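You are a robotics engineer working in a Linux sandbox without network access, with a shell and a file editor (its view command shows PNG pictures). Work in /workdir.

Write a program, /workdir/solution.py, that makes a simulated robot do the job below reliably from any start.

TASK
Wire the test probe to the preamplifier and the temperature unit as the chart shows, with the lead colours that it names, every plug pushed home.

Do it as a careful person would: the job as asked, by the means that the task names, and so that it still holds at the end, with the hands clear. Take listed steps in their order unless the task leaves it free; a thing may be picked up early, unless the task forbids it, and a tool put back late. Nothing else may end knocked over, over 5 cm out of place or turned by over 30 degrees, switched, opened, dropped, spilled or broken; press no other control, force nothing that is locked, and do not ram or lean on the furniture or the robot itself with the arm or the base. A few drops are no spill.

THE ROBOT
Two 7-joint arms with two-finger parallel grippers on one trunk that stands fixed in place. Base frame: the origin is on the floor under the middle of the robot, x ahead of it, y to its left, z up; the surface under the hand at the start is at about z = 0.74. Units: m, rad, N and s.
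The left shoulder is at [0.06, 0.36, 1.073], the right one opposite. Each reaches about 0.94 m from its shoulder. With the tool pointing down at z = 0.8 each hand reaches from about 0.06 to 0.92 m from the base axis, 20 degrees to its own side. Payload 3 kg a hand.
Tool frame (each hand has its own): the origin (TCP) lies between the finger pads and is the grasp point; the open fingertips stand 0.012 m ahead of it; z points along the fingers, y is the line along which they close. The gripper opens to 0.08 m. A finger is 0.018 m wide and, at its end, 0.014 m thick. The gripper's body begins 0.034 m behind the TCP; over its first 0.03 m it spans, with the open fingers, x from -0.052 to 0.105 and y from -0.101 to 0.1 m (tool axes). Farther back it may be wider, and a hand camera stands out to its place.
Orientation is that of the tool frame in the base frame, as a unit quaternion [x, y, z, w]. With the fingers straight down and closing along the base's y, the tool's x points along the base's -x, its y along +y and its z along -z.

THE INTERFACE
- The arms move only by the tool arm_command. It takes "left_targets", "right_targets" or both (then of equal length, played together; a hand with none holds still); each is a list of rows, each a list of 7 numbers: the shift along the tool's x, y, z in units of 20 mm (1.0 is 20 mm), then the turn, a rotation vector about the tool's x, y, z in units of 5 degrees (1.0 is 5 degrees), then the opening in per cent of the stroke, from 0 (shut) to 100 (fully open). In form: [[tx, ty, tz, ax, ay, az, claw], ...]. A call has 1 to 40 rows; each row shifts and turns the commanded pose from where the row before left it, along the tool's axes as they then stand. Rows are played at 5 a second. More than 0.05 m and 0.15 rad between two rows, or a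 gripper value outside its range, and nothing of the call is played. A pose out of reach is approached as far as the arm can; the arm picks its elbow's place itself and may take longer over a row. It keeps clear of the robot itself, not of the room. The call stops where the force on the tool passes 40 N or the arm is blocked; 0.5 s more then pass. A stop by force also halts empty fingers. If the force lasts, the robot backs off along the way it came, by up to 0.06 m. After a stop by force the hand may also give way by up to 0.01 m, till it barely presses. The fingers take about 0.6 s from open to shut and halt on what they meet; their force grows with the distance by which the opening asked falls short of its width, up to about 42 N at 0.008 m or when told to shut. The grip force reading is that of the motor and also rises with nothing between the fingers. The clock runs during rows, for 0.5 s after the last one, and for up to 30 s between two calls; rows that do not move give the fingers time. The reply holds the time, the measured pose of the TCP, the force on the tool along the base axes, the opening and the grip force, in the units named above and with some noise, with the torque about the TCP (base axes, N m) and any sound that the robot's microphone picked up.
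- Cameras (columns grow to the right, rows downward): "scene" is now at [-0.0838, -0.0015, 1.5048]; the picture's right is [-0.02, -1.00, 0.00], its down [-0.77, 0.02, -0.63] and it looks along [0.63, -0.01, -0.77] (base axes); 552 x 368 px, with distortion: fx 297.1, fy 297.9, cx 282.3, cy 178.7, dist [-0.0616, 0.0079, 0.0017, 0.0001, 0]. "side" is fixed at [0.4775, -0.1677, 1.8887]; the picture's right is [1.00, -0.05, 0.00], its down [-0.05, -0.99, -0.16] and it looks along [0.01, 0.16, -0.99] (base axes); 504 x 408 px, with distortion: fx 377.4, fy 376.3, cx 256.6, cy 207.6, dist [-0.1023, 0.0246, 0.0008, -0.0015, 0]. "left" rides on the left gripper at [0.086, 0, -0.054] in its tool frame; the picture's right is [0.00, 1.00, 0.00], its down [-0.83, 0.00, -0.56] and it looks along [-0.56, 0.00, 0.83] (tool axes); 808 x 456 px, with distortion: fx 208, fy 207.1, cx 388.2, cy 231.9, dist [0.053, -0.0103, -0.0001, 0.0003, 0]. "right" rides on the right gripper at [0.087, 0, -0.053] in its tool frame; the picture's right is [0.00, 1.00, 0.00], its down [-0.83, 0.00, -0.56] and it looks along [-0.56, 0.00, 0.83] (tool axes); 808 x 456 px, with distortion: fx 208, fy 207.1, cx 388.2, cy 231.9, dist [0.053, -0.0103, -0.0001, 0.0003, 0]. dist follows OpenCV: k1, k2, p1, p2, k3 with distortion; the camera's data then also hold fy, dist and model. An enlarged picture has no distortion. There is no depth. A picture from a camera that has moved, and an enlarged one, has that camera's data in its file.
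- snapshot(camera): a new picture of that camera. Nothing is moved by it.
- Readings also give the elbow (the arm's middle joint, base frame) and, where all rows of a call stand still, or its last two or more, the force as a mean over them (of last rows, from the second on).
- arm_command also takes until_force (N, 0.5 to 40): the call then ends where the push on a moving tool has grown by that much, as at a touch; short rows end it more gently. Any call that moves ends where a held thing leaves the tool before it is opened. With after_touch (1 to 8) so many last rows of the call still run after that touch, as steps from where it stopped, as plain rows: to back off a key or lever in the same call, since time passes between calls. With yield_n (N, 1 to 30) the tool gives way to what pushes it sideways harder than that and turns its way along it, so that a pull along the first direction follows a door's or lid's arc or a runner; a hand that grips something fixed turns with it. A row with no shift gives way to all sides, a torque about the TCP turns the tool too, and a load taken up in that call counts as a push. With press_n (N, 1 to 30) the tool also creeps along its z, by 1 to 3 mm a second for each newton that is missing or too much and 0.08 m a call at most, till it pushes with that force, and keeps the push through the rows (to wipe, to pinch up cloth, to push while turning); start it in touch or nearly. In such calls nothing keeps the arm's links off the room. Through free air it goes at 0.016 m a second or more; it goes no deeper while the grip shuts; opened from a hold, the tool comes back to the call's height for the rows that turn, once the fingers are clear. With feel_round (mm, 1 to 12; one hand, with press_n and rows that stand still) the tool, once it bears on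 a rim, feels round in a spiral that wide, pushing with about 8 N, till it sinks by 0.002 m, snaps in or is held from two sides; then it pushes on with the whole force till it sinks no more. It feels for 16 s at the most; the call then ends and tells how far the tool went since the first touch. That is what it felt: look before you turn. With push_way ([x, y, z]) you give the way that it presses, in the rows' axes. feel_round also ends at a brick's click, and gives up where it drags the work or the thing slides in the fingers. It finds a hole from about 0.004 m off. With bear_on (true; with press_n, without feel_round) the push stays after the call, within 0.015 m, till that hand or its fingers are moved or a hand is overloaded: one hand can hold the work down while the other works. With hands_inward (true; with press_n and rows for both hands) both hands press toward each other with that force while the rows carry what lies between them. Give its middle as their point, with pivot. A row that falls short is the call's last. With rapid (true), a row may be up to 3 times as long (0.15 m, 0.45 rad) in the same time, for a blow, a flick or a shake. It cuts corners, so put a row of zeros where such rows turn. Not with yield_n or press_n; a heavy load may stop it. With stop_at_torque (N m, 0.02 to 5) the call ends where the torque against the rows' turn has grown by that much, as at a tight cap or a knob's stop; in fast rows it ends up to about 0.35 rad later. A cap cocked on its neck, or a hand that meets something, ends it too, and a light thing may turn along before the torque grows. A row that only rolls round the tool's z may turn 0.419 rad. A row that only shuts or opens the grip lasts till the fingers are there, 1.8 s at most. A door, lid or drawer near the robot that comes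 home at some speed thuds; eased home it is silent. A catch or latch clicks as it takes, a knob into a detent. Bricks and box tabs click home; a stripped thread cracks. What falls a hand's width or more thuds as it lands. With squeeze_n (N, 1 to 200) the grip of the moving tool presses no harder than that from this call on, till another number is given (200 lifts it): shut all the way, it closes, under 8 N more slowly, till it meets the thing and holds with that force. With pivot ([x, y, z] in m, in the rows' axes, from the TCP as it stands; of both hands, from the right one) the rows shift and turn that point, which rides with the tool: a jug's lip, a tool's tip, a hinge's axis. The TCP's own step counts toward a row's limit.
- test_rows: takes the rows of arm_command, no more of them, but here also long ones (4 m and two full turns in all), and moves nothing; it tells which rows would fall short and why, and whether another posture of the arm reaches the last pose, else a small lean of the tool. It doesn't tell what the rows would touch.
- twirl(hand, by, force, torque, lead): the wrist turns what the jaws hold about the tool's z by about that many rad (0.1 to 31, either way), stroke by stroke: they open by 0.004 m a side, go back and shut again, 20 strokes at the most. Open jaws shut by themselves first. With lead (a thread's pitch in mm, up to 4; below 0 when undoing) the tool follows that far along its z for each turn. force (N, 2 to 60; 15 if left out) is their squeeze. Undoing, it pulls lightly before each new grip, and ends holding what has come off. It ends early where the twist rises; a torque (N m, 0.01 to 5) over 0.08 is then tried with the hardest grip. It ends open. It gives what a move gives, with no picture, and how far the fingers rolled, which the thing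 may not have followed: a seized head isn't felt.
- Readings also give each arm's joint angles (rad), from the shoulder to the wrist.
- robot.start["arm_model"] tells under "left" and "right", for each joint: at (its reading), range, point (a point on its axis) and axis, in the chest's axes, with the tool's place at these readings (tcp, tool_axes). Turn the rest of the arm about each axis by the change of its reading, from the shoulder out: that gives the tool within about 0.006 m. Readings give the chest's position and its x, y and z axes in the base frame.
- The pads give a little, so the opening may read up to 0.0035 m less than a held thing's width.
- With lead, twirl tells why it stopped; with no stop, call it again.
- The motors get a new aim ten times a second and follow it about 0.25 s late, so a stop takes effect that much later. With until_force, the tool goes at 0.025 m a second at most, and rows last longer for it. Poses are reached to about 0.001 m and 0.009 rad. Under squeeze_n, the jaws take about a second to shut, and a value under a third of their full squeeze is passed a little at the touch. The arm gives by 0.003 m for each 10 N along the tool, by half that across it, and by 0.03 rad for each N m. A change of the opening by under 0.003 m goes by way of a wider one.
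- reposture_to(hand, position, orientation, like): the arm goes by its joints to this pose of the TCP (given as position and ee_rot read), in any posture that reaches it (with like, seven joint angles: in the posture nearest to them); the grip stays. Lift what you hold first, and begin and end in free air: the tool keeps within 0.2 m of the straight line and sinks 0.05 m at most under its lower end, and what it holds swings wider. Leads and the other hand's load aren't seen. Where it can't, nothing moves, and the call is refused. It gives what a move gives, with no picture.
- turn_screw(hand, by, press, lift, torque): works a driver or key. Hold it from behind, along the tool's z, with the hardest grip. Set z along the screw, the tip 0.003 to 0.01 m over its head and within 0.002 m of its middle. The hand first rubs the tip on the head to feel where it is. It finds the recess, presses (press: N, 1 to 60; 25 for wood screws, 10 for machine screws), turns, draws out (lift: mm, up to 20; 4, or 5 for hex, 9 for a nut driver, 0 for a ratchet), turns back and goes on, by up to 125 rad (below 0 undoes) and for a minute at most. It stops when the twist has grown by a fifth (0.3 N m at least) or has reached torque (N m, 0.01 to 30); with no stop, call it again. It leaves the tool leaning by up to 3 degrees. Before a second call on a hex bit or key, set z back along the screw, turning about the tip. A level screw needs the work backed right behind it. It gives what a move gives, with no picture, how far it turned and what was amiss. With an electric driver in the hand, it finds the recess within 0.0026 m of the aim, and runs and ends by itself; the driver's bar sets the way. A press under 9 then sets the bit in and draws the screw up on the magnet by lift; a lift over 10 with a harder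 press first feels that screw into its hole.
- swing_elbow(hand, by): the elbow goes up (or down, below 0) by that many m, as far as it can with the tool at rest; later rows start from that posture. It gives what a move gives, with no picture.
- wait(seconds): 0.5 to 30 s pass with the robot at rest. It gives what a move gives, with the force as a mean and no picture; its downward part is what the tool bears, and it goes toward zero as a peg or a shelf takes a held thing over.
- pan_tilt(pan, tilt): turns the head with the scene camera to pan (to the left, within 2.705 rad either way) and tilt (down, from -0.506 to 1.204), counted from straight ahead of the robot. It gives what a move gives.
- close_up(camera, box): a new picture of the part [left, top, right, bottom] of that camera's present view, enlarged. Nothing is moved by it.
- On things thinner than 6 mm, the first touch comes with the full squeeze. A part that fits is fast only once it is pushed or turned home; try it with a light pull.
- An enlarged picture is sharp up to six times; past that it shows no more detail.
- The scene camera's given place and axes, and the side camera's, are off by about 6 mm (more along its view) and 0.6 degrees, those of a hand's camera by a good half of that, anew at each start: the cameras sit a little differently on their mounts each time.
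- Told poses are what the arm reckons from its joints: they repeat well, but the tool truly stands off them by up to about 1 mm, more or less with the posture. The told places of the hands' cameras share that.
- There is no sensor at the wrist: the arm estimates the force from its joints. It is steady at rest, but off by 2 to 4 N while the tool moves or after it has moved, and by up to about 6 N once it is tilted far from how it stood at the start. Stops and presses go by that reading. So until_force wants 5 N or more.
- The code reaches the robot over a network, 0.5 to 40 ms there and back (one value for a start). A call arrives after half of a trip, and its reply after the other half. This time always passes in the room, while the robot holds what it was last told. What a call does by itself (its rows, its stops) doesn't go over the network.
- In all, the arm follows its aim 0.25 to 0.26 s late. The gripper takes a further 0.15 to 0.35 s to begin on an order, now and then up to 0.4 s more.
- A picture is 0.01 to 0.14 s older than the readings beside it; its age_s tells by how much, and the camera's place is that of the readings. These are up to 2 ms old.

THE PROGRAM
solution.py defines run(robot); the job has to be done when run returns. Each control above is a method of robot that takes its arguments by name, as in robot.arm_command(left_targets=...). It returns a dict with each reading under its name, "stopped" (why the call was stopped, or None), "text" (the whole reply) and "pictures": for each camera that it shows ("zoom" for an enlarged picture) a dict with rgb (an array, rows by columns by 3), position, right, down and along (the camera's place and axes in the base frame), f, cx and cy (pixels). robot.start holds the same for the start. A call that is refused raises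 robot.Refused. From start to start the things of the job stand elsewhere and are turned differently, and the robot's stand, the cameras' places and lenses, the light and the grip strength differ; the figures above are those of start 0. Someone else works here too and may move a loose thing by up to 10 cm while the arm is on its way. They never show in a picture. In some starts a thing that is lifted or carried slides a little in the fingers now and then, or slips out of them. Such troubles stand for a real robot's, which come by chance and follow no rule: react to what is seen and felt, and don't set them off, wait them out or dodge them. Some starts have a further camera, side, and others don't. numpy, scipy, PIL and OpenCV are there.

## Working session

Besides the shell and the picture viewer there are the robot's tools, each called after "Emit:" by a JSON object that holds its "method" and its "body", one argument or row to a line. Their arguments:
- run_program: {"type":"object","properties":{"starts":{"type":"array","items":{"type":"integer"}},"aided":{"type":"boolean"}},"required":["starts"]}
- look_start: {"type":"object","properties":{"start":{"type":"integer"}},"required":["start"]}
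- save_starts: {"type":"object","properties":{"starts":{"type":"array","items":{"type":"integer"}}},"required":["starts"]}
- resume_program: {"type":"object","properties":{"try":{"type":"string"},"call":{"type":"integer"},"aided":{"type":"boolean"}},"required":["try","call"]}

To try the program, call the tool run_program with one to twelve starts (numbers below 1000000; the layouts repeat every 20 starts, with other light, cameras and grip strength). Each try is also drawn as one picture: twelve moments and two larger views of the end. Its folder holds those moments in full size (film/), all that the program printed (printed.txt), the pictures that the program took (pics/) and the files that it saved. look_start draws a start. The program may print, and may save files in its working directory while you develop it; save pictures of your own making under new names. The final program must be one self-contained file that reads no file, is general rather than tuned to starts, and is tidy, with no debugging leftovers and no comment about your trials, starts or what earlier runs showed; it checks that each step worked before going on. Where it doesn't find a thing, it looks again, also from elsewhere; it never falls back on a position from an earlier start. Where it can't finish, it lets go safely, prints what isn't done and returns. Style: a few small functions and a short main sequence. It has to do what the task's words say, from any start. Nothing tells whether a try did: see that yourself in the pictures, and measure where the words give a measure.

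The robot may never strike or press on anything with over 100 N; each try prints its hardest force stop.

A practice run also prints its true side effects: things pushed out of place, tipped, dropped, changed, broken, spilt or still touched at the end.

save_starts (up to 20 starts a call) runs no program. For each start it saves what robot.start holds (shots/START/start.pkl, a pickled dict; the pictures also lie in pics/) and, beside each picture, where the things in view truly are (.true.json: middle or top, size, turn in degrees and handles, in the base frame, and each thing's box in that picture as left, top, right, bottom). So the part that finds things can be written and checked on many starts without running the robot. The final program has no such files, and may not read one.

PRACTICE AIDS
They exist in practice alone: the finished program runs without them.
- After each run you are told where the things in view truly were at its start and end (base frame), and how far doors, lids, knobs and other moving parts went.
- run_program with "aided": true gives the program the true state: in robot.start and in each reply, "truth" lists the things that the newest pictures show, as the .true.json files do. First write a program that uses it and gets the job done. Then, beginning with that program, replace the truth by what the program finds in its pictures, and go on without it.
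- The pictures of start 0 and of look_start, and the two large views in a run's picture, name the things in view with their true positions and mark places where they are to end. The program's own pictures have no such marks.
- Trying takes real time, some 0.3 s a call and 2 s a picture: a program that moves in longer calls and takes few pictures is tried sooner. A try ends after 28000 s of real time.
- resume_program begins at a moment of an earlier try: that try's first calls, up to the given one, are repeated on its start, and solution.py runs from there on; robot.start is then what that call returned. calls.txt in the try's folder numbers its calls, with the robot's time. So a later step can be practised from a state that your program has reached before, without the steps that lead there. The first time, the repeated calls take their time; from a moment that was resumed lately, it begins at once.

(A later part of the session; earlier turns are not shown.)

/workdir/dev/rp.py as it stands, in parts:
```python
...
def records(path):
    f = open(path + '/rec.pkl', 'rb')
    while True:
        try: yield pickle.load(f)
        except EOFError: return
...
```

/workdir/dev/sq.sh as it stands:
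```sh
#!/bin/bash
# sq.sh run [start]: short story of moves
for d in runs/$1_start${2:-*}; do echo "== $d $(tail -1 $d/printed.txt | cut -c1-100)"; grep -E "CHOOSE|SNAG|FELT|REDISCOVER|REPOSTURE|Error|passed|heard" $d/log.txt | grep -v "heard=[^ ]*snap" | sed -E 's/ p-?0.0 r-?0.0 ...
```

Emit:
{"method": "run_program", "body": {
  "starts": [111,121,123,127,131,133,135,139,150,155,159,167]
}}

```text
start 111: the program ran to its end; ended at 924 s after 542 calls; force stops 0; side effects: none; picture: runs/058_start111/film.png
truly, at the start (base frame, m): blue lead middle [0.478, 0.134, 0.744]; blue plug middle [0.549, 0.246, 0.748], turned -69.0 degrees; blue plug middle [0.638, 0.136, 0.748], turned -65.0 degrees; red lead middle [0.471, 0.122, 0.743]; red plug middle [0.599, 0.189, 0.748], turned -89.0 degrees; red plug middle [0.601, 0.057, 0.748], turned -89.0 degrees; yellow lead middle [0.508, -0.047, 0.743]; yellow plug middle [0.649, -0.01, 0.748], turned -102.0 degrees; yellow plug middle [0.62, -0.139, 0.748], turned -102.0 degrees; green lead middle [0.437, -0.239, 0.742]; green plug middle [0.572, -0.184, 0.748], turned -94.0 degrees; green plug middle [0.562, -0.314, 0.748], turned -94.0 degrees; temperature unit middle [0.822, -0.192, 0.793], turned -90.0 degrees
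truly, at the end (base frame, m): blue lead middle [0.583, 0.158, 0.758]; blue plug middle [0.715, 0.256, 0.785], turned -80.0 degrees; blue plug middle [0.695, 0.057, 0.785], turned -91.0 degrees; red lead middle [0.606, -0.128, 0.775]; red plug middle [0.694, -0.043, 0.785], turned -90.0 degrees; red plug middle [0.731, -0.156, 0.785], turned 89.0 degrees; yellow lead middle [0.592, 0.156, 0.765]; yellow plug middle [0.707, 0.306, 0.785], turned -80.0 degrees; yellow plug middle [0.695, 0.007, 0.785], turned -91.0 degrees; green lead middle [0.583, 0.158, 0.76]; green plug middle [0.724, 0.207, 0.785], turned -81.0 degrees; green plug middle [0.696, 0.107, 0.785], turned -90.0 degrees
wired 9 moves 0 snags

start 121: the program ran to its end; ended at 1118 s after 715 calls; force stops 0; side effects: none; picture: runs/058_start121/film.png
truly, at the start (base frame, m): blue lead middle [0.326, 0.208, 0.744]; blue plug middle [0.454, 0.278, 0.748], turned -88.0 degrees; blue plug middle [0.458, 0.148, 0.748], turned -88.0 degrees; red lead middle [0.371, 0.117, 0.743]; red plug middle [0.501, 0.183, 0.748], turned -90.0 degrees; red plug middle [0.501, 0.05, 0.748], turned -90.0 degrees; yellow lead middle [0.412, -0.161, 0.744]; yellow plug middle [0.476, -0.029, 0.748], turned -54.0 degrees; yellow plug middle [0.554, -0.136, 0.748], turned -54.0 degrees; green lead middle [0.409, -0.252, 0.743]; green plug middle [0.537, -0.183, 0.748], turned -88.0 degrees; green plug middle [0.54, -0.315, 0.748], turned -89.0 degrees; temperature unit middle [0.692, -0.233, 0.793], turned -104.0 degrees; preamplifier middle [0.707, 0.286, 0.793], turned -89.0 degrees; test probe middle [0.705, 0.015, 0.88], turned -90.0 degrees
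truly, at the end (base frame, m): blue lead middle [0.499, 0.138, 0.762]; blue plug middle [0.62, 0.04, 0.785], turned 90.0 degrees; blue plug middle [0.617, 0.259, 0.785], turned -89.0 degrees; red lead middle [0.49, -0.113, 0.759]; red plug middle [0.62, -0.06, 0.785], turned -90.0 degrees; red plug middle [0.613, -0.178, 0.785], turned -103.0 degrees; yellow lead middle [0.513, 0.145, 0.769]; yellow plug middle [0.615, 0.309, 0.786], turned -88.0 degrees; yellow plug middle [0.62, -0.01, 0.785], turned -90.0 degrees; green lead middle [0.54, 0.123, 0.768]; green plug middle [0.62, 0.09, 0.785], turned 89.0 degrees; green plug middle [0.618, 0.209, 0.785], turned -88.0 degrees; preamplifier middle [0.707, 0.286, 0.793], turned -89.0 degrees
wired 15 moves 5 snags

start 123: the program ran to its end; ended at 933 s after 561 calls; force stops 1, the hardest at 40 N; side effects: none; picture: runs/058_start123/film.png
truly, at the start (base frame, m): blue lead middle [0.341, 0.323, 0.743]; blue plug middle [0.436, 0.433, 0.748], turned -68.0 degrees; blue plug middle [0.486, 0.311, 0.748], turned -68.0 degrees; red lead middle [0.301, 0.01, 0.743]; red plug middle [0.406, 0.112, 0.748], turned -73.0 degrees; red plug middle [0.443, -0.014, 0.748], turned -75.0 degrees; yellow lead middle [0.401, -0.001, 0.744]; yellow plug middle [0.517, 0.086, 0.748], turned -81.0 degrees; yellow plug middle [0.54, -0.043, 0.748], turned -80.0 degrees; green lead middle [0.324, -0.237, 0.743]; green plug middle [0.413, -0.121, 0.748], turned -64.0 degrees; green plug middle [0.47, -0.24, 0.748], turned -64.0 degrees; temperature unit middle [0.658, -0.146, 0.793], turned -89.0 degrees; test probe middle [0.658, 0.083, 0.88], turned -89.0 degrees; preamplifier middle [0.651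, 0.336, 0.793], turned -88.0 degrees
truly, at the end (base frame, m): blue lead middle [0.45, 0.186, 0.758]; blue plug middle [0.573, 0.107, 0.784], turned 93.0 degrees; blue plug middle [0.561, 0.308, 0.785], turned -88.0 degrees; red lead middle [0.445, -0.056, 0.759]; red plug middle [0.574, 0.007, 0.785], turned -89.0 degrees; red plug middle [0.568, -0.113, 0.785], turned -89.0 degrees; yellow lead middle [0.458, 0.205, 0.763]; yellow plug middle [0.56, 0.358, 0.785], turned -87.0 degrees; yellow plug middle [0.573, 0.057, 0.785], turned -90.0 degrees; green lead middle [0.44, 0.196, 0.763]; green plug middle [0.563, 0.258, 0.785], turned -88.0 degrees; green plug middle [0.572, 0.157, 0.785], turned -89.0 degrees; preamplifier middle [0.651, 0.336, 0.793], turned -88.0 degrees
wired 10 moves 1 snags

start 127: the program ran to its end; ended at 1206 s after 697 calls; force stops 0; side effects: none; picture: runs/058_start127/film.png
truly, at the start (base frame, m): blue lead middle [0.306, 0.261, 0.744]; blue plug middle [0.399, 0.374, 0.748], turned -66.0 degrees; blue plug middle [0.45, 0.252, 0.748], turned -64.0 degrees; red lead middle [0.391, 0.152, 0.743]; red plug middle [0.526, 0.2, 0.748], turned -100.0 degrees; red plug middle [0.512, 0.069, 0.748], turned -95.0 degrees; yellow lead middle [0.359, -0.031, 0.743]; yellow plug middle [0.495, 0.021, 0.748], turned -96.0 degrees; yellow plug middle [0.481, -0.111, 0.748], turned -96.0 degrees; green lead middle [0.37, -0.231, 0.743]; green plug middle [0.515, -0.218, 0.748], turned -112.0 degrees; green plug middle [0.466, -0.341, 0.748], turned -112.0 degrees; temperature unit middle [0.659, -0.219, 0.793], turned -108.0 degrees; preamplifier middle [0.662, 0.265, 0.793], turned -93.0 degrees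; test probe middle [0.664, 0.015, 0.88], turned -87.0 degrees
truly, at the end (base frame, m): blue lead middle [0.454, 0.139, 0.761]; blue plug middle [0.57, 0.245, 0.785], turned -93.0 degrees; blue plug middle [0.58, 0.038, 0.784], turned -88.0 degrees; red lead middle [0.472, -0.113, 0.776]; red plug middle [0.584, -0.062, 0.785], turned -87.0 degrees; red plug middle [0.583, -0.158, 0.784], turned 72.0 degrees; yellow lead middle [0.474, 0.142, 0.758]; yellow plug middle [0.573, 0.294, 0.785], turned -92.0 degrees; yellow plug middle [0.582, -0.012, 0.785], turned -89.0 degrees; green lead middle [0.501, 0.209, 0.77]; green plug middle [0.578, 0.088, 0.785], turned -88.0 degrees; green plug middle [0.568, 0.195, 0.785], turned -92.0 degrees; preamplifier middle [0.662, 0.265, 0.793], turned -93.0 degrees; temperature unit middle [0.659, -0.219, 0.793], turned -108.0 degrees
wired 13 moves 2 snags

start 131: the program ran to its end; ended at 2183 s after 1465 calls; force stops 8, the hardest at 40 N; side effects: none; picture: runs/058_start131/film.png
truly, at the start (base frame, m): blue lead middle [0.478, 0.135, 0.744]; blue plug middle [0.549, 0.246, 0.748], turned -69.0 degrees; blue plug middle [0.638, 0.136, 0.748], turned -65.0 degrees; red lead middle [0.471, 0.123, 0.743]; red plug middle [0.599, 0.189, 0.748], turned -89.0 degrees; red plug middle [0.601, 0.057, 0.748], turned -89.0 degrees; yellow lead middle [0.508, -0.047, 0.743]; yellow plug middle [0.649, -0.01, 0.748], turned -102.0 degrees; yellow plug middle [0.62, -0.139, 0.748], turned -102.0 degrees; green lead middle [0.438, -0.239, 0.742]; green plug middle [0.572, -0.184, 0.748], turned -94.0 degrees; green plug middle [0.562, -0.314, 0.748], turned -94.0 degrees
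truly, at the end (base frame, m): blue lead middle [0.585, 0.158, 0.756]; blue plug middle [0.715, 0.256, 0.785], turned -80.0 degrees; blue plug middle [0.697, 0.058, 0.785], turned -92.0 degrees; red lead middle [0.603, -0.116, 0.77]; red plug middle [0.694, -0.043, 0.785], turned -89.0 degrees; red plug middle [0.731, -0.155, 0.784], turned 87.0 degrees; yellow lead middle [0.595, 0.146, 0.762]; yellow plug middle [0.696, 0.009, 0.785], turned 89.0 degrees; yellow plug middle [0.707, 0.305, 0.784], turned -79.0 degrees; green lead middle [0.585, 0.156, 0.763]; green plug middle [0.723, 0.207, 0.786], turned -82.0 degrees; green plug middle [0.698, 0.108, 0.785], turned -91.0 degrees
wired 54 moves 44 snags

start 133: the program ran to its end; ended at 903 s after 535 calls; force stops 0; side effects: none; picture: runs/058_start133/film.png
truly, at the start (base frame, m): blue lead middle [0.433, 0.291, 0.743]; blue plug middle [0.563, 0.356, 0.748], turned -90.0 degrees; blue plug middle [0.562, 0.225, 0.748], turned -90.0 degrees; red lead middle [0.474, 0.006, 0.743]; red plug middle [0.618, 0.026, 0.748], turned -109.0 degrees; red plug middle [0.574, -0.099, 0.748], turned -109.0 degrees; yellow lead middle [0.422, -0.07, 0.744]; yellow plug middle [0.562, -0.028, 0.748], turned -98.0 degrees; yellow plug middle [0.539, -0.158, 0.748], turned -101.0 degrees; green lead middle [0.481, -0.296, 0.743]; green plug middle [0.619, -0.251, 0.748], turned -99.0 degrees; green plug middle [0.599, -0.382, 0.748], turned -99.0 degrees; preamplifier middle [0.761, 0.207, 0.793], turned -90.0 degrees; temperature unit middle [0.792, -0.245, 0.793], turned -87.0 degrees; test probe middle [0.763, -0.033, 0.88], turned -87.0 degrees
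truly, at the end (base frame, m): blue lead middle [0.552, 0.083, 0.757]; blue plug middle [0.67, 0.183, 0.785], turned -90.0 degrees; blue plug middle [0.677, -0.012, 0.785], turned -87.0 degrees; red lead middle [0.56, -0.168, 0.763]; red plug middle [0.68, -0.112, 0.785], turned -87.0 degrees; red plug middle [0.699, -0.215, 0.785], turned -88.0 degrees; yellow lead middle [0.565, 0.087, 0.766]; yellow plug middle [0.669, 0.233, 0.785], turned -90.0 degrees; yellow plug middle [0.679, -0.062, 0.786], turned -88.0 degrees; green lead middle [0.546, 0.086, 0.759]; green plug middle [0.67, 0.133, 0.785], turned -90.0 degrees; green plug middle [0.675, 0.038, 0.785], turned -87.0 degrees
wired 9 moves 1 snags

start 135: the program ran to its end; ended at 933 s after 590 calls; force stops 6, the hardest at 40 N; side effects: none; picture: runs/058_start135/film.png
truly, at the start (base frame, m): blue lead middle [0.311, 0.163, 0.743]; blue plug middle [0.452, 0.199, 0.748], turned -102.0 degrees; blue plug middle [0.424, 0.071, 0.748], turned -102.0 degrees; red lead middle [0.366, -0.012, 0.743]; red plug middle [0.497, 0.051, 0.748], turned -91.0 degrees; red plug middle [0.495, -0.081, 0.748], turned -91.0 degrees; yellow lead middle [0.344, -0.228, 0.743]; yellow plug middle [0.468, -0.151, 0.748], turned -85.0 degrees; yellow plug middle [0.479, -0.283, 0.748], turned -85.0 degrees; green lead middle [0.318, -0.478, 0.743]; green plug middle [0.391, -0.352, 0.748], turned -57.0 degrees; green plug middle [0.463, -0.463, 0.748], turned -57.0 degrees; temperature unit middle [0.673, -0.383, 0.793], turned -125.0 degrees; preamplifier middle [0.64, 0.104, 0.793], turned -92.0 degrees; test probe middle [0.643, -0.141, 0.88], turned -86.0 degrees
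truly, at the end (base frame, m): blue lead middle [0.433, -0.033, 0.759]; blue plug middle [0.556, -0.121, 0.785], turned 95.0 degrees; blue plug middle [0.549, 0.081, 0.785], turned -92.0 degrees; red lead middle [0.492, -0.233, 0.759]; red plug middle [0.624, -0.332, 0.785], turned -117.0 degrees; red plug middle [0.563, -0.221, 0.785], turned -85.0 degrees; yellow lead middle [0.449, -0.015, 0.768]; yellow plug middle [0.559, -0.171, 0.785], turned -87.0 degrees; yellow plug middle [0.55, 0.131, 0.785], turned 89.0 degrees; green lead middle [0.423, -0.028, 0.764]; green plug middle [0.547, 0.031, 0.785], turned -91.0 degrees; green plug middle [0.553, -0.071, 0.785], turned -86.0 degrees; temperature unit middle [0.693, -0.399, 0.793], turned -113.0 degrees
wired 8 moves 0 snags

start 139: the program ran to its end; ended at 957 s after 560 calls; force stops 1, the hardest at 40 N; side effects: none; picture: runs/058_start139/film.png
truly, at the start (base frame, m): blue lead middle [0.398, 0.218, 0.743]; blue plug middle [0.542, 0.205, 0.748], turned -122.0 degrees; blue plug middle [0.473, 0.093, 0.748], turned -122.0 degrees; red lead middle [0.464, -0.009, 0.744]; red plug middle [0.575, 0.074, 0.748], turned -83.0 degrees; red plug middle [0.609, -0.052, 0.748], turned -81.0 degrees; yellow lead middle [0.494, -0.143, 0.745]; yellow plug middle [0.633, -0.147, 0.748], turned -121.0 degrees; yellow plug middle [0.578, -0.269, 0.748], turned -119.0 degrees; green lead middle [0.478, -0.44, 0.743]; green plug middle [0.575, -0.332, 0.748], turned -69.0 degrees; green plug middle [0.623, -0.455, 0.748], turned -69.0 degrees; preamplifier middle [0.741, 0.111, 0.793], turned -83.0 degrees; test probe middle [0.758, -0.148, 0.88], turned -94.0 degrees; wiring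 chart middle [0.949, 0.14, 0.903], turned -90.0 degrees
truly, at the end (base frame, m): blue lead middle [0.551, -0.035, 0.78]; blue plug middle [0.674, -0.118, 0.785], turned 87.0 degrees; blue plug middle [0.654, 0.075, 0.785], turned -83.0 degrees; red lead middle [0.58, -0.277, 0.776]; red plug middle [0.732, -0.324, 0.785], turned 72.0 degrees; red plug middle [0.668, -0.218, 0.785], turned -93.0 degrees; yellow lead middle [0.549, -0.031, 0.763]; yellow plug middle [0.648, 0.125, 0.785], turned -83.0 degrees; yellow plug middle [0.671, -0.168, 0.785], turned -94.0 degrees; green lead middle [0.555, -0.014, 0.761]; green plug middle [0.678, -0.068, 0.785], turned -94.0 degrees; green plug middle [0.66, 0.025, 0.785], turned -82.0 degrees
wired 9 moves 0 snags

start 150: the program ran to its end; ended at 827 s after 494 calls; force stops 0; side effects: none; picture: runs/058_start150/film.png
truly, at the start (base frame, m): blue lead middle [0.27, 0.157, 0.741]; blue plug middle [0.415, 0.153, 0.748], turned -118.0 degrees; blue plug middle [0.353, 0.038, 0.748], turned -118.0 degrees; red lead middle [0.329, -0.017, 0.743]; red plug middle [0.444, 0.073, 0.748], turned -79.0 degrees; red plug middle [0.469, -0.056, 0.748], turned -79.0 degrees; yellow lead middle [0.355, -0.155, 0.743]; yellow plug middle [0.492, -0.106, 0.748], turned -97.0 degrees; yellow plug middle [0.476, -0.237, 0.748], turned -97.0 degrees; green lead middle [0.422, -0.386, 0.743]; green plug middle [0.558, -0.334, 0.748], turned -96.0 degrees; green plug middle [0.545, -0.465, 0.748], turned -96.0 degrees; temperature unit middle [0.737, -0.306, 0.793], turned -100.0 degrees; preamplifier middle [0.639, 0.166, 0.793], turned -90.0 degrees; test probe middle [0.655, -0.085, 0.88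], turned -90.0 degrees; wiring chart middle [0.848, 0.177, 0.903], turned -91.0 degrees
truly, at the end (base frame, m): blue lead middle [0.438, 0.029, 0.759]; blue plug middle [0.57, -0.06, 0.785], turned 91.0 degrees; blue plug middle [0.549, 0.14, 0.785], turned -90.0 degrees; red lead middle [0.499, -0.195, 0.766]; red plug middle [0.654, -0.255, 0.784], turned -100.0 degrees; red plug middle [0.57, -0.16, 0.785], turned -89.0 degrees; yellow lead middle [0.451, 0.035, 0.764]; yellow plug middle [0.548, 0.19, 0.785], turned -89.0 degrees; yellow plug middle [0.57, -0.11, 0.785], turned -91.0 degrees; green lead middle [0.432, 0.032, 0.761]; green plug middle [0.549, 0.09, 0.785], turned -90.0 degrees; green plug middle [0.57, -0.01, 0.785], turned -89.0 degrees
wired 8 moves 0 snags

start 155: the program ran to its end; ended at 941 s after 581 calls; force stops 4, the hardest at 40 N; side effects: none; picture: runs/058_start155/film.png
truly, at the start (base frame, m): blue lead middle [0.311, 0.163, 0.743]; blue plug middle [0.452, 0.199, 0.748], turned -102.0 degrees; blue plug middle [0.424, 0.071, 0.748], turned -102.0 degrees; red lead middle [0.366, -0.012, 0.743]; red plug middle [0.497, 0.051, 0.748], turned -91.0 degrees; red plug middle [0.495, -0.081, 0.748], turned -91.0 degrees; yellow lead middle [0.344, -0.228, 0.743]; yellow plug middle [0.468, -0.151, 0.748], turned -85.0 degrees; yellow plug middle [0.479, -0.283, 0.748], turned -85.0 degrees; green lead middle [0.318, -0.478, 0.743]; green plug middle [0.391, -0.352, 0.748], turned -57.0 degrees; green plug middle [0.463, -0.463, 0.748], turned -57.0 degrees; preamplifier middle [0.64, 0.104, 0.793], turned -92.0 degrees; wiring chart middle [0.834, 0.152, 0.903], turned -90.0 degrees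; temperature unit middle [0.673, -0.383, 0.793], turned -125.0 degrees; test probe middle [0.643, -0.141, 0.88], turned -86.0 degrees
truly, at the end (base frame, m): blue lead middle [0.432, -0.032, 0.762]; blue plug middle [0.556, -0.12, 0.784], turned 97.0 degrees; blue plug middle [0.549, 0.081, 0.785], turned -91.0 degrees; red lead middle [0.492, -0.236, 0.76]; red plug middle [0.625, -0.334, 0.784], turned 74.0 degrees; red plug middle [0.563, -0.22, 0.785], turned -86.0 degrees; yellow lead middle [0.447, -0.023, 0.769]; yellow plug middle [0.55, 0.131, 0.785], turned -92.0 degrees; yellow plug middle [0.56, -0.17, 0.785], turned -87.0 degrees; green lead middle [0.424, -0.028, 0.76]; green plug middle [0.547, 0.031, 0.785], turned -92.0 degrees; green plug middle [0.553, -0.071, 0.785], turned -86.0 degrees; temperature unit middle [0.696, -0.4, 0.793], turned -112.0 degrees
wired 8 moves 0 snags

start 159: the program ran to its end; ended at 1055 s after 593 calls; force stops 3, the hardest at 40 N; side effects: none; picture: runs/058_start159/film.png
truly, at the start (base frame, m): blue lead middle [0.398, 0.217, 0.743]; blue plug middle [0.542, 0.204, 0.748], turned -122.0 degrees; blue plug middle [0.473, 0.093, 0.748], turned -122.0 degrees; red lead middle [0.464, -0.009, 0.744]; red plug middle [0.575, 0.073, 0.748], turned -83.0 degrees; red plug middle [0.609, -0.052, 0.748], turned -82.0 degrees; yellow lead middle [0.493, -0.143, 0.745]; yellow plug middle [0.633, -0.147, 0.748], turned -122.0 degrees; yellow plug middle [0.578, -0.269, 0.748], turned -120.0 degrees; green lead middle [0.478, -0.44, 0.743]; green plug middle [0.575, -0.332, 0.748], turned -69.0 degrees; green plug middle [0.623, -0.455, 0.748], turned -69.0 degrees; preamplifier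 middle [0.741, 0.111, 0.793], turned -83.0 degrees; wiring chart middle [0.949, 0.14, 0.903], turned -90.0 degrees; test probe middle [0.758, -0.149, 0.88], turned -94.0 degrees; temperature unit middle [0.797, -0.382, 0.793], turned -113.0 degrees
truly, at the end (base frame, m): blue lead middle [0.555, -0.015, 0.765]; blue plug middle [0.674, -0.118, 0.785], turned -94.0 degrees; blue plug middle [0.654, 0.075, 0.785], turned -85.0 degrees; red lead middle [0.579, -0.274, 0.776]; red plug middle [0.73, -0.322, 0.785], turned 71.0 degrees; red plug middle [0.668, -0.218, 0.785], turned -93.0 degrees; yellow lead middle [0.548, -0.028, 0.769]; yellow plug middle [0.648, 0.124, 0.785], turned -83.0 degrees; yellow plug middle [0.671, -0.168, 0.785], turned -94.0 degrees; green lead middle [0.557, -0.015, 0.759]; green plug middle [0.678, -0.068, 0.785], turned -94.0 degrees; green plug middle [0.661, 0.025, 0.785], turned -83.0 degrees
wired 10 moves 1 snags

start 167: the program ran to its end; ended at 1047 s after 629 calls; force stops 0; side effects: none; picture: runs/058_start167/film.png
truly, at the start (base frame, m): blue lead middle [0.306, 0.261, 0.744]; blue plug middle [0.399, 0.374, 0.748], turned -67.0 degrees; blue plug middle [0.451, 0.252, 0.748], turned -64.0 degrees; red lead middle [0.391, 0.152, 0.743]; red plug middle [0.526, 0.2, 0.748], turned -100.0 degrees; red plug middle [0.512, 0.069, 0.748], turned -95.0 degrees; yellow lead middle [0.359, -0.031, 0.743]; yellow plug middle [0.495, 0.021, 0.748], turned -96.0 degrees; yellow plug middle [0.481, -0.111, 0.748], turned -96.0 degrees; green lead middle [0.37, -0.231, 0.743]; green plug middle [0.515, -0.218, 0.748], turned -112.0 degrees; green plug middle [0.466, -0.341, 0.748],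 turned -112.0 degrees; temperature unit middle [0.659, -0.219, 0.793], turned -108.0 degrees; preamplifier middle [0.662, 0.265, 0.793], turned -93.0 degrees; test probe middle [0.664, 0.015, 0.88], turned -87.0 degrees; wiring chart middle [0.849, 0.29, 0.903], turned -90.0 degrees
truly, at the end (base frame, m): blue lead middle [0.455, 0.139, 0.761]; blue plug middle [0.57, 0.244, 0.785], turned 88.0 degrees; blue plug middle [0.577, 0.035, 0.786], turned -87.0 degrees; red lead middle [0.47, -0.123, 0.775]; red plug middle [0.583, -0.065, 0.785], turned -86.0 degrees; red plug middle [0.583, -0.159, 0.785], turned 73.0 degrees; yellow lead middle [0.472, 0.139, 0.758]; yellow plug middle [0.572, 0.294, 0.784], turned -91.0 degrees; yellow plug middle [0.58, -0.015, 0.785], turned -87.0 degrees; green lead middle [0.452, 0.119, 0.777]; green plug middle [0.574, 0.085, 0.785], turned -87.0 degrees; green plug middle [0.567, 0.194, 0.784], turned 84.0 degrees; preamplifier middle [0.662, 0.265, 0.793], turned -93.0 degrees; temperature unit middle [0.659, -0.219, 0.793], turned -108.0 degrees
wired 12 moves 1 snags
```

```bash
cd /workdir; W=115 dev/sq.sh 058 131 | grep -v REPO | awk 'NR<=34 || NR>105'; grep "passed" runs/058_start123/log.txt | cut -c1-200;  grep -h "SLIP" runs/058_*/log.txt
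```

```text
== runs/058_start131 wired 54 moves 44 snags
[58] CHOOSE -0.735 left plug red (0.600 0.189 y0.4) (0.708 -0.042)
[117] CHOOSE -6.994 left cable0.065 red (0.499 0.110 0.742 y26.4) None
[150] CHOOSE -8.393 right LONG red (0.617 0.072 y1.3) (0.746 -0.156)
[200] CHOOSE 0.020 left plug blue (0.550 0.247 y25.3) (0.730 0.259)
[258] CHOOSE -8.928 left plug blue (0.611 0.097 y-15.9) (0.709 0.056)
[314] CHOOSE 0.924 left plug yellow (0.618 -0.141 y-13.2) skew 15 (0.722 0.309)
[372] CHOOSE -8.786 left plug yellow (0.591 0.154 y-37.0) skew 15 (0.709 0.007)
[424] CHOOSE 0.399 left plug green (0.571 -0.185 y-4.2) skew -15 (0.710 0.107)
[431] SNAG another lead is in the way of the fingers
[445] CHOOSE 1.432 right plug green (0.560 -0.316 y-5.4) (0.710 0.107)
[501] CHOOSE -7.911 left LONG green (0.458 -0.028 y-91.7) skew 30 (0.738 0.210)
[525]    t=889.6 l (0.699 0.204 0.794 y14.6 p27.9 r-11.5) w=0.014 stopped in row 3 (left hand): the force on the to
[542] SNAG there is no room for the hand
[558] CHOOSE -6.381 left LONG green (0.461 0.274 y171.9) skew -30 (0.738 0.209)
[584] SNAG there is no room for the hand
[600] CHOOSE -7.496 left LONG green (0.555 0.304 y39.6) (0.738 0.209)
[625]    t=1060.6 l (0.701 0.203 0.795 y15.1 p27.6 r-12.2) w=0.014 stopped in row 2 (left hand): the force on the t
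[625] FELT ints allow a turn about the tool's z of: [5.236, -2.793]
stopped in row 2 (left hand): the force on the tool passed its limit at 40 N (the readings are from after the stop)
[643] SNAG the left arm did not arrive (stopped in row 9 (left hand): force
[656] SNAG the left arm did not arrive (stopped in row 9 (left hand): force
[669] SNAG the left arm did not arrive (stopped in row 9 (left hand): force
[682] SNAG the left arm did not arrive (stopped in row 9 (left hand): force
[697] SNAG the left arm did not arrive (stopped in row 9 (left hand): force
[710] SNAG the left arm did not arrive (stopped in row 9 (left hand): force
[725] SNAG the left arm did not arrive (stopped in row 9 (left hand): force
[738] SNAG the left arm did not arrive (stopped in row 9 (left hand): force
[753] SNAG the left arm did not arrive (stopped in row 9 (left hand): force
[766] SNAG the left arm did not arrive (stopped in row 9 (left hand): force
[781] SNAG the left arm did not arrive (stopped in row 9 (left hand): force
[794] SNAG the left arm did not arrive (stopped in row 9 (left hand): force
[809] SNAG the left arm did not arrive (stopped in row 9 (left hand): force
[822] SNAG the left arm did not arrive (stopped in row 9 (left hand): force
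[455]    t=767.5 l (0.3479 -0.0406 0.7557 y-24.3 p23.1 r0.0) err=[0. 0. 0.] F=[-0.9 -1.3 -1.5] w=0.0443 q=[-1.7, -0.6, 2.8, 2.5, 0.3, -0.3, 0.4] stopped in row 1 (left hand): the force on the tool pas
[360] SLIP FREE -1 (0.3896 0.2189 0.8710 y0.3 p-0.0 r-0.1)
```

```bash
cd /workdir && grep -v "cand\|align" runs/058_start131/log.txt | awk -F'[][]' '($2>=503 && $2<=545) || ($2>=616 && $2<=656)' | grep -v "\] push" | sed -E 's/ q=\[[^]]*\]//; s/the force on the tool//; s/; the commanded.*//; s/([0-9]\.[0-9]{3})[0-9]/\1/g' | cut -c1-170; W=100 dev/sq.sh 058 131 | grep -v REPO | tail -n +35 | uniq -f1 -c | cut -c5-110
```

```text
[503]    t=846.0 l (0.459 -0.017 1.060 y-61.4 p28.0 r-0.2) err=[ 0.8 -0.7  0.5] F=[0.6 0.  0.8] w=0.050  
[504]    t=847.5 l (0.458 -0.016 0.872 y-61.5 p28.2 r-0.2) err=[-0.5 -0.   0.2] F=[ 0.1 -0.7  0.8] w=0.050  
[505] CLUTTER 0.0
[506]    t=851.2 l (0.460 -0.017 0.799 y-60.8 p28.0 r-0.4) err=[-0.1 -0.  -0.3] F=[ 0.7 -0.2  1.7] w=0.050  
[507] MEASURE (0.459 -0.028 0.748 y-90.1 p-1.4 r-0.0) 0.426 clutter 0.0 no truth
[507] FLAT (0.460 -0.028 0.748 y-90.7 p-0.0 r0.0) 0.424 no truth
[507] TAIL [np.float32(0.606246), np.float32(0.563208)]
[508]    t=853.0 l (0.459 -0.017 0.776 y-60.5 p28.0 r-0.3) err=[-0.7  0.   0.3] F=[1.2 0.7 1. ] w=0.036  
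[509]    t=853.7 l (0.460 -0.017 0.776 y-60.5 p28.0 r-0.3) err=[-0.1 -0.1  0.6] F=[0.8 0.  0.9] w=0.036  
[510]    t=855.2 l (0.460 -0.017 0.758 y-60.6 p28.1 r0.2) err=[-0.2 -0.1  0.7] F=[ 0.4 -0.7  0.6] w=0.036  
[511]    t=856.6 l (0.461 -0.017 0.755 y-60.7 p28.2 r0.2) err=[ 0.  -0.1  0.4] F=[ 2.5 -0.6  1.8] w=0.036  
[512]    t=858.5 l (0.460 -0.017 0.755 y-60.7 p28.2 r0.2) err=[-0.1 -0.   0.8] F=[ 1.9 -0.9  2.5] w=0.014  
[513]    t=863.7 l (0.461 -0.017 0.872 y-60.6 p28.1 r0.2) err=[0.2 0.1 0.3] F=[ 0.5 -0.1  0.5] w=0.014  
[513] LAID 
[514]    t=876.1 l (0.665 0.198 0.904 y9.2 p23.0 r0.2) err=[ 0.2  0.  -0.2] F=[ 0.4 -0.6  0.9] w=0.014  
[516]    t=878.5 l (0.687 0.202 0.872 y14.6 p27.4 r-11.3) err=[ 0.1 -0.   0. ] F=[ 0.3 -0.6  3. ] w=0.014  
[517]    t=881.9 l (0.688 0.202 0.801 y14.7 p27.3 r-11.3) err=[ 0.3 -0.1 -0.5] F=[-0.1  0.5  1.2] w=0.014  
[518]    t=883.4 l (0.687 0.202 0.794 y14.7 p27.3 r-11.3) err=[ 0.1  0.5 -0.2] F=[ 0.6 -0.8  0.8] w=0.014  
[519] SIGHT (-0.000 0.000 0.000 y0.0 p1.0 r0.0) 0.95 true in hand no truth
[519] STANCE (0.709 0.206 0.794 y14.8 p27.5 r-11.3) -0.000
[520]    t=884.5 l (0.692 0.203 0.794 y14.7 p27.3 r-11.3) err=[ 0.1  0.1 -0. ] F=[-0.9 -0.9  1.1] w=0.014  
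[521]    t=885.3 l (0.692 0.203 0.794 y14.7 p27.3 r-11.3) err=[ 0.2  0.5 -0.2] F=[-0.2 -1.3  0.6] w=0.014  
[522]    t=886.4 l (0.694 0.203 0.794 y14.7 p27.3 r-11.3) err=[ 0.2  0.2 -0.1] F=[-0.1 -1.1  0.7] w=0.014  
[523]    t=887.5 l (0.696 0.203 0.794 y14.7 p27.3 r-11.3) err=[ 0.  -0.1 -0.3] F=[-0.2 -0.3  0.6] w=0.014  
[524]    t=888.7 l (0.698 0.204 0.793 y14.8 p27.6 r-11.3) err=[ 0.3  0.3 -0.6] F=[-0.3 -0.3  0. ] w=0.014  
[525]    t=889.6 l (0.699 0.204 0.794 y14.6 p27.9 r-11.5) err=[0. 0. 0.] F=[0.1 1.6 0.9] w=0.014 stopped in row 3 (left hand):  passed its limit at 40 N (the readings 
[526]    t=890.4 l (0.699 0.204 0.794 y14.7 p27.8 r-11.6) err=[0.  0.1 0. ] F=[1.1 1.4 0.8] w=0.014  
[527]    t=893.1 l (0.680 0.201 0.794 y14.7 p27.9 r-11.8) err=[ 0.2  0.3 -0.3] F=[ 0.2 -0.1  0.5] w=0.014  
[528]    t=896.7 l (0.679 0.200 0.872 y14.7 p27.8 r-11.6) err=[ 0.  -0.1  0.1] F=[-0.5 -0.2  0.7] w=0.014  
[529]    t=898.7 l (0.664 0.196 0.904 y9.6 p22.8 r0.1) err=[ 0.  -0.1 -0.2] F=[1.2 0.  0.7] w=0.014  
[531]    t=901.1 l (0.687 0.202 0.872 y14.7 p27.5 r-11.3) err=[-0.3 -0.4  0.4] F=[ 0.  -0.1  0.4] w=0.014  
[532]    t=904.5 l (0.688 0.202 0.803 y14.7 p27.5 r-11.3) err=[ 0.1 -0.4  0.4] F=[ 0.4 -0.2  1.8] w=0.014  
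[533]    t=906.0 l (0.688 0.202 0.795 y14.6 p27.5 r-11.2) err=[0.2 0.3 0.4] F=[0.4 1.1 1.2] w=0.014  
[534] SIGHT (-0.000 0.000 0.000 y0.0 p-3.0 r0.0) 0.946 true in hand no truth
[534] STANCE (0.709 0.205 0.793 y15.5 p30.5 r-11.6) -0.001
[535]    t=909.9 l (0.687 0.202 0.871 y14.7 p27.5 r-11.3) err=[-0.5  0.  -0.4] F=[-0.1 -0.4  0.5] w=0.014  
[535] PLACE green (0.558 0.298 0.748 y0.0 p-0.0 r0.0) 0.857
[536]    t=916.6 l (0.574 0.297 0.871 y0.3 p27.8 r-0.2) err=[ 0.1 -0.6 -0.2] F=[-0.2  0.2  0.9] w=0.014  
[537]    t=921.3 l (0.545 0.297 0.771 y-0.1 p28.2 r-0.2) err=[ 0.4 -0.4  0.3] F=[-0.2 -0.1  1.2] w=0.014  
[538]    t=922.4 l (0.544 0.297 0.759 y-0.1 p28.2 r-0.2) err=[ 0.1 -0.8 -0. ] F=[ 0.7 -0.3  1.9] w=0.014  
[539]    t=923.6 l (0.544 0.297 0.757 y-0.1 p28.2 r-0.2) err=[ 0.2 -0.5  0.8] F=[-0.2 -0.3  2. ] w=0.014  
[540]    t=925.1 l (0.544 0.297 0.757 y-0.1 p28.2 r-0.2) err=[ 0.2 -0.5  0.8] F=[-0.7 -0.3  1.8] w=0.035  
[541]    t=927.0 l (0.532 0.297 0.872 y-0.0 p28.2 r-0.3) err=[-0.1 -0.4  0.2] F=[ 0.  -0.9  2. ] w=0.035  
[542] SNARE 1 [0, 0, 0, 0]
[542] SNARE -1 [0, 0, 0, 0]
[542] SNAG there is no room for the hand
[544]    t=930.8 l (0.419 0.430 1.099 y0.0 p0.2 r-0.3) err=[-0.8  0.2 -0.2] F=[ 1.  -0.6  1.2] w=0.080  
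[545] REPOSTURE (0.420 0.430 1.099 y0.1 p0.0 r0.1) [-0.2, -0.6, 0.0, 2.6, 0.0, 1.2, -0.2]
[616]    t=1051.6 l (0.687 0.202 0.803 y14.7 p27.4 r-11.4) err=[-0.4 -0.3  0.3] F=[0.1 0.  1.7] w=0.014  
[617]    t=1053.2 l (0.687 0.202 0.795 y14.7 p27.4 r-11.4) err=[-0.3  0.2  0.4] F=[0.5 0.1 2.2] w=0.014  
[618] SIGHT (-0.000 0.000 0.000 y0.0 p2.0 r0.0) 0.99 true in hand no truth
[618] STANCE (0.709 0.206 0.794 y14.7 p27.5 r-11.3) -0.000
[619]    t=1054.3 l (0.691 0.204 0.795 y14.7 p27.4 r-11.4) err=[-0.8  0.6  0.8] F=[0.2 0.1 0.5] w=0.014  
[620]    t=1055.0 l (0.693 0.203 0.794 y14.7 p27.4 r-11.4) err=[-0.5  0.2  0.1] F=[0.1 0.2 1. ] w=0.014  
[621]    t=1056.2 l (0.695 0.202 0.794 y14.7 p27.4 r-11.4) err=[-0.4 -0.4  0.2] F=[ 0.3 -0.4  1.4] w=0.014  
[622]    t=1057.3 l (0.697 0.204 0.795 y14.7 p27.4 r-11.4) err=[-0.4  0.7  1.1] F=[ 1.1 -0.8  1.4] w=0.014  
[623]    t=1058.4 l (0.699 0.204 0.794 y14.7 p27.4 r-11.4) err=[-0.4  0.3  1. ] F=[0.1 0.5 1.2] w=0.014  
[624]    t=1059.6 l (0.700 0.204 0.795 y15.1 p27.5 r-11.7) err=[-1.1  0.7  1.2] F=[-10.4   4.3   8.4] w=0.014  
[625]    t=1060.6 l (0.701 0.203 0.795 y15.1 p27.6 r-12.2) err=[0. 0. 0.] F=[ 0.3 -0.3  1.4] w=0.014 stopped in row 2 (left hand):  passed its limit at 40 N (the readings
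[625] FELT ints allow a turn about the tool's z of: [5.236, -2.793]
[626]    t=1061.8 l (0.702 0.204 0.795 y14.9 p27.6 r-12.3) err=[-1.5  1.1 -0.4] F=[-3.8 -0.1  1.2] w=0.014  
[627]    t=1062.9 l (0.702 0.204 0.795 y14.8 p27.5 r-12.5) err=[-3.2  0.7 -0.4] F=[-7.4  0.1  0.5] w=0.014  
[628]    t=1064.0 l (0.702 0.204 0.794 y14.7 p27.5 r-12.5) err=[-4.1  0.7 -0.5] F=[-10.5   0.8   0.9] w=0.014  
[629]    t=1065.2 l (0.702 0.204 0.794 y14.6 p27.5 r-12.5) err=[-4.9  0.3 -0.6] F=[-13.3  -0.5   1.2] w=0.014  
[630]    t=1066.3 l (0.702 0.204 0.794 y14.5 p27.5 r-12.6) err=[-5.6 -0.3 -0.5] F=[-15.4   1.2   1.1] w=0.014  
[631]    t=1067.4 l (0.704 0.206 0.795 y14.4 p27.7 r-13.0) err=[-4.7  0.7 -0.2] F=[-16.2   2.4   3.3] w=0.014  
[632]    t=1068.5 l (0.704 0.206 0.795 y14.3 p27.7 r-12.9) err=[-5.4  0.1 -0.2] F=[-16.5   0.3   1.8] w=0.014  
[633]    t=1069.3 l (0.704 0.206 0.795 y14.5 p27.7 r-12.9) err=[-0.9  0.8  0. ] F=[-2.6 -0.7 -1.3] w=0.014  
[633] RESEAT
[634]    t=1071.7 l (0.704 0.206 0.795 y14.5 p27.7 r-12.9) err=[-0.9  0.9  0.1] F=[0.3 0.2 1. ] w=0.025  
[635]    t=1073.3 l (0.693 0.208 0.872 y14.7 p27.8 r-12.3) err=[0.1 1.1 0.3] F=[1.4 0.5 1.7] w=0.025  
[637]    t=1074.3 l (0.664 0.197 0.905 y9.2 p23.0 r0.1) err=[-0.1  0.4  0.3] F=[0.5 0.1 2.2] w=0.025  
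[638] SEATED green (-0.046 -0.000 0.000 y-1.2 p-0.0 r0.0) 0.111 no truth
[639]    t=1075.6 l (0.696 0.207 0.872 y15.1 p27.6 r-11.5) err=[-0.2  0.2  0.3] F=[-0.6 -0.4  0.6] w=0.025  
[640]    t=1079.6 l (0.706 0.206 0.799 y14.8 p27.7 r-11.4) err=[0. 0. 0.] F=[ 0.8 -0.5  2.2] w=0.025 stopped in row 9 (left hand):  changed by as much as was asked; the c
[641]    t=1081.7 l (0.706 0.206 0.799 y14.8 p27.7 r-11.4) err=[0. 0. 0.] F=[ 1.1 -1.1  2.6] w=0.035  
[642]    t=1083.2 l (0.694 0.209 0.871 y14.8 p27.7 r-11.4) err=[-0.   0.9 -0.3] F=[ 1.1 -1.5  0.8] w=0.035  
[643] SNARE 1 [0, 0, 0, 0]
[643] SNARE -1 [0, 0, 0, 0]
[643] SNAG the left arm did not arrive (stopped in row 9 (left hand):  changed by as much as was asked
[645]    t=1086.1 l (0.420 0.429 1.101 y-0.2 p0.1 r0.1) err=[ 0.8 -0.2  1. ] F=[ 0.9 -1.6 -0.5] w=0.079  
[647]    t=1088.5 l (0.652 0.271 0.905 y9.7 p22.6 r0.4) err=[-0.1  0.7  0.6] F=[-0.5 -0.5  1.9] w=0.079  
[650]    t=1089.8 l (0.664 0.197 0.905 y9.8 p22.7 r0.4) err=[-0.6  0.5  0.1] F=[ 0.1 -0.4  1. ] w=0.079  
[651] SEATED green (-0.047 -0.000 0.000 y7.0 p-0.0 r0.0) 0.134 no truth
[652]    t=1091.7 l (0.696 0.208 0.871 y14.8 p27.4 r-10.6) err=[-0.4  0.4 -1. ] F=[-0.1 -0.6  1.8] w=0.026  
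[653]    t=1095.6 l (0.706 0.206 0.799 y14.9 p27.6 r-11.2) err=[0. 0. 0.] F=[-0.1 -0.9  3.1] w=0.026 stopped in row 9 (left hand):  changed by as much as was asked; the c
[654]    t=1096.9 l (0.705 0.207 0.799 y14.8 p27.1 r-11.1) err=[-0.2  0.3  0.1] F=[ 0.7 -1.   1.7] w=0.036  
[655]    t=1098.6 l (0.693 0.208 0.872 y14.7 p27.1 r-10.9) err=[-0.5  0.2  0.3] F=[ 0.7 -1.4  1.7] w=0.036  
[656] SNARE 1 [0, 0, 0, 0]
[656] SNARE -1 [0, 0, 0, 0]
[656] SNAG the left arm did not arrive (stopped in row 9 (left hand):  changed by as much as was asked
  1 [834]    t=1316.6 l (0.706 0.206 0.799 y15.2 p27.6 r-11.3) w=0.025 stopped in row 9 (left hand): the
  1 [837] SNAG the left arm did not arrive (stopped in row 9 (left hand): the force on the tool passed i
  6 [850] SNAG the left arm did not arrive (stopped in row 9 (left hand): force
  1 [931]    t=1434.5 l (0.706 0.205 0.799 y15.0 p27.6 r-11.6) w=0.025 stopped in row 9 (left hand): the
  1 [934] SNAG the left arm did not arrive (stopped in row 9 (left hand): the force on the tool passed i
  7 [949] SNAG the left arm did not arrive (stopped in row 9 (left hand): force
  1 [1043]    t=1569.1 l (0.705 0.207 0.798 y14.6 p27.4 r-11.1) w=0.025 stopped in row 9 (left hand): th
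  1 [1046] SNAG the left arm did not arrive (stopped in row 9 (left hand): the force on the tool passed 
  1 [1061] SNAG the left arm did not arrive (stopped in row 9 (left hand): force
  1 [1071]    t=1602.0 l (0.707 0.206 0.798 y14.9 p27.6 r-11.8) w=0.025 stopped in row 9 (left hand): th
  1 [1074] SNAG the left arm did not arrive (stopped in row 9 (left hand): the force on the tool passed 
  6 [1089] SNAG the left arm did not arrive (stopped in row 9 (left hand): force
  1 [1175] SNAG the fingers did not close on a plug in the socket
  1 [1189] CHOOSE 16.598 left RESTART green (0.694 0.106) clutter 0.095 (0.709 0.106 0.785 y-0.4)
  1 [1197]    t=1756.6 l (0.667 0.108 0.794 y-1.2 p22.8 r0.4) w=0.014  heard=pop
  1 [1246] CHOOSE 12.484 left LONG green (0.507 0.286 y39.8) (0.739 0.209)
  1 [1272]    t=1906.1 l (0.703 0.205 0.794 y15.1 p27.5 r-12.2) w=0.014 stopped in row 3 (left hand): th
  1 [1292]    t=1934.2 l (0.706 0.205 0.793 y15.6 p30.3 r-12.7) w=0.014 stopped in row 3 (left hand): th
  1 [1303] SNAG the plug did not go in
  1 [1319] CHOOSE 13.005 left LONG green (0.590 0.372 y28.2) (0.738 0.209)
  1 [1383] SNAG the left arm did not arrive (stopped in row 9 (left hand): force
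```

```bash
cd /workdir && python3 - <<'E'
import sys; sys.path.insert(0,'dev'); import rp,cv2,numpy as np
ims=[]
for i,(n,kw,r) in enumerate(rp.records('runs/058_start131')):
    if i in (618,638,651): ims.append(cv2.resize(rp.dec(r)['pictures']['zoom']['rgb'],(560,316))[::-1,::-1,::-1])
cv2.imwrite('v/m.jpg',np.hstack(ims))
E
dev/sq.sh 058 111 | grep -v REPO | cut -c1-70 | awk 'NR%2==0'; grep -v "cand\|align" runs/058_start123/log.txt | awk -F'[][]' '($2>=444 && $2<=458)' | sed -E 's/ q=\[[^]]*\]//; s/the force on the tool//; s/; the commanded.*//; s/([0-9]\.[0-9]{3})[0-9]/\1/g' | cut -c1-150 | tail -14
```

```text
[58] CHOOSE -0.736 left plug red (0.598 0.188 y0.9) (0.708 -0.043)
[165] CHOOSE 0.017 left plug blue (0.548 0.245 y23.9) (0.730 0.258)
[275] CHOOSE 0.698 left LONG green (0.571 -0.187 y-7.3) clutter 0.018 
[389] CHOOSE 2.704 right cable0.075 yellow (0.547 -0.123 y-16.1) None
[486] CHOOSE -8.400 left plug yellow (0.498 0.054 y-44.2) (0.708 0.006
[449]    t=760.5 l (0.347 -0.040 0.800 y-24.6 p22.8 r0.0) err=[-0.5  0.2  0.7] F=[ 0.7 -0.1 -0.9] w=0.049  
[450] MEASURE (0.349 -0.045 0.748 y-65.8 p-4.6 r-0.0) 0.409 clutter 0.018 no truth
[450] FLAT (0.350 -0.045 0.748 y-69.2 p-0.0 r0.0) 0.385 no truth
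[450] TAIL [np.float32(0.5918543), np.float32(0.524749)]
[451]    t=762.8 l (0.348 -0.040 0.776 y-24.0 p22.8 r0.2) err=[0.  0.2 1.2] F=[-0.5 -0.6 -0.7] w=0.047  
[452]    t=763.6 l (0.347 -0.040 0.775 y-24.4 p23.1 r-0.4) err=[-0.6  0.4  1.1] F=[-0.6 -1.8 -1.2] w=0.047  
[453]    t=765.1 l (0.348 -0.041 0.759 y-24.3 p23.1 r-0.5) err=[ 0.3 -0.   1.8] F=[-0.4 -0.9  0. ] w=0.047  
[454]    t=766.5 l (0.348 -0.041 0.755 y-24.3 p23.1 r-0.3) err=[-0.1 -0.   2. ] F=[-0.7 -2.   1.2] w=0.047  
[455]    t=767.5 l (0.347 -0.040 0.755 y-24.3 p23.1 r0.0) err=[0. 0. 0.] F=[-0.9 -1.3 -1.5] w=0.044 stopped in row 1 (left hand):  passed its limit at
[456]    t=768.7 l (0.348 -0.040 0.755 y-24.2 p23.0 r-0.1) err=[ 0.3  0.  -0.1] F=[-1.  -1.3 -1.1] w=0.054  
[457]    t=770.6 l (0.338 -0.036 0.871 y-24.2 p23.1 r-0.2) err=[-0.3  0.2 -0.1] F=[-0.4  1.1 -1.7] w=0.054  
[458] SNARE 1 [0, 0, 0, 0]
[458] SNARE -1 [0, 0, 0, 0]
[458] SNAG the fingers did not close on the one thing
```

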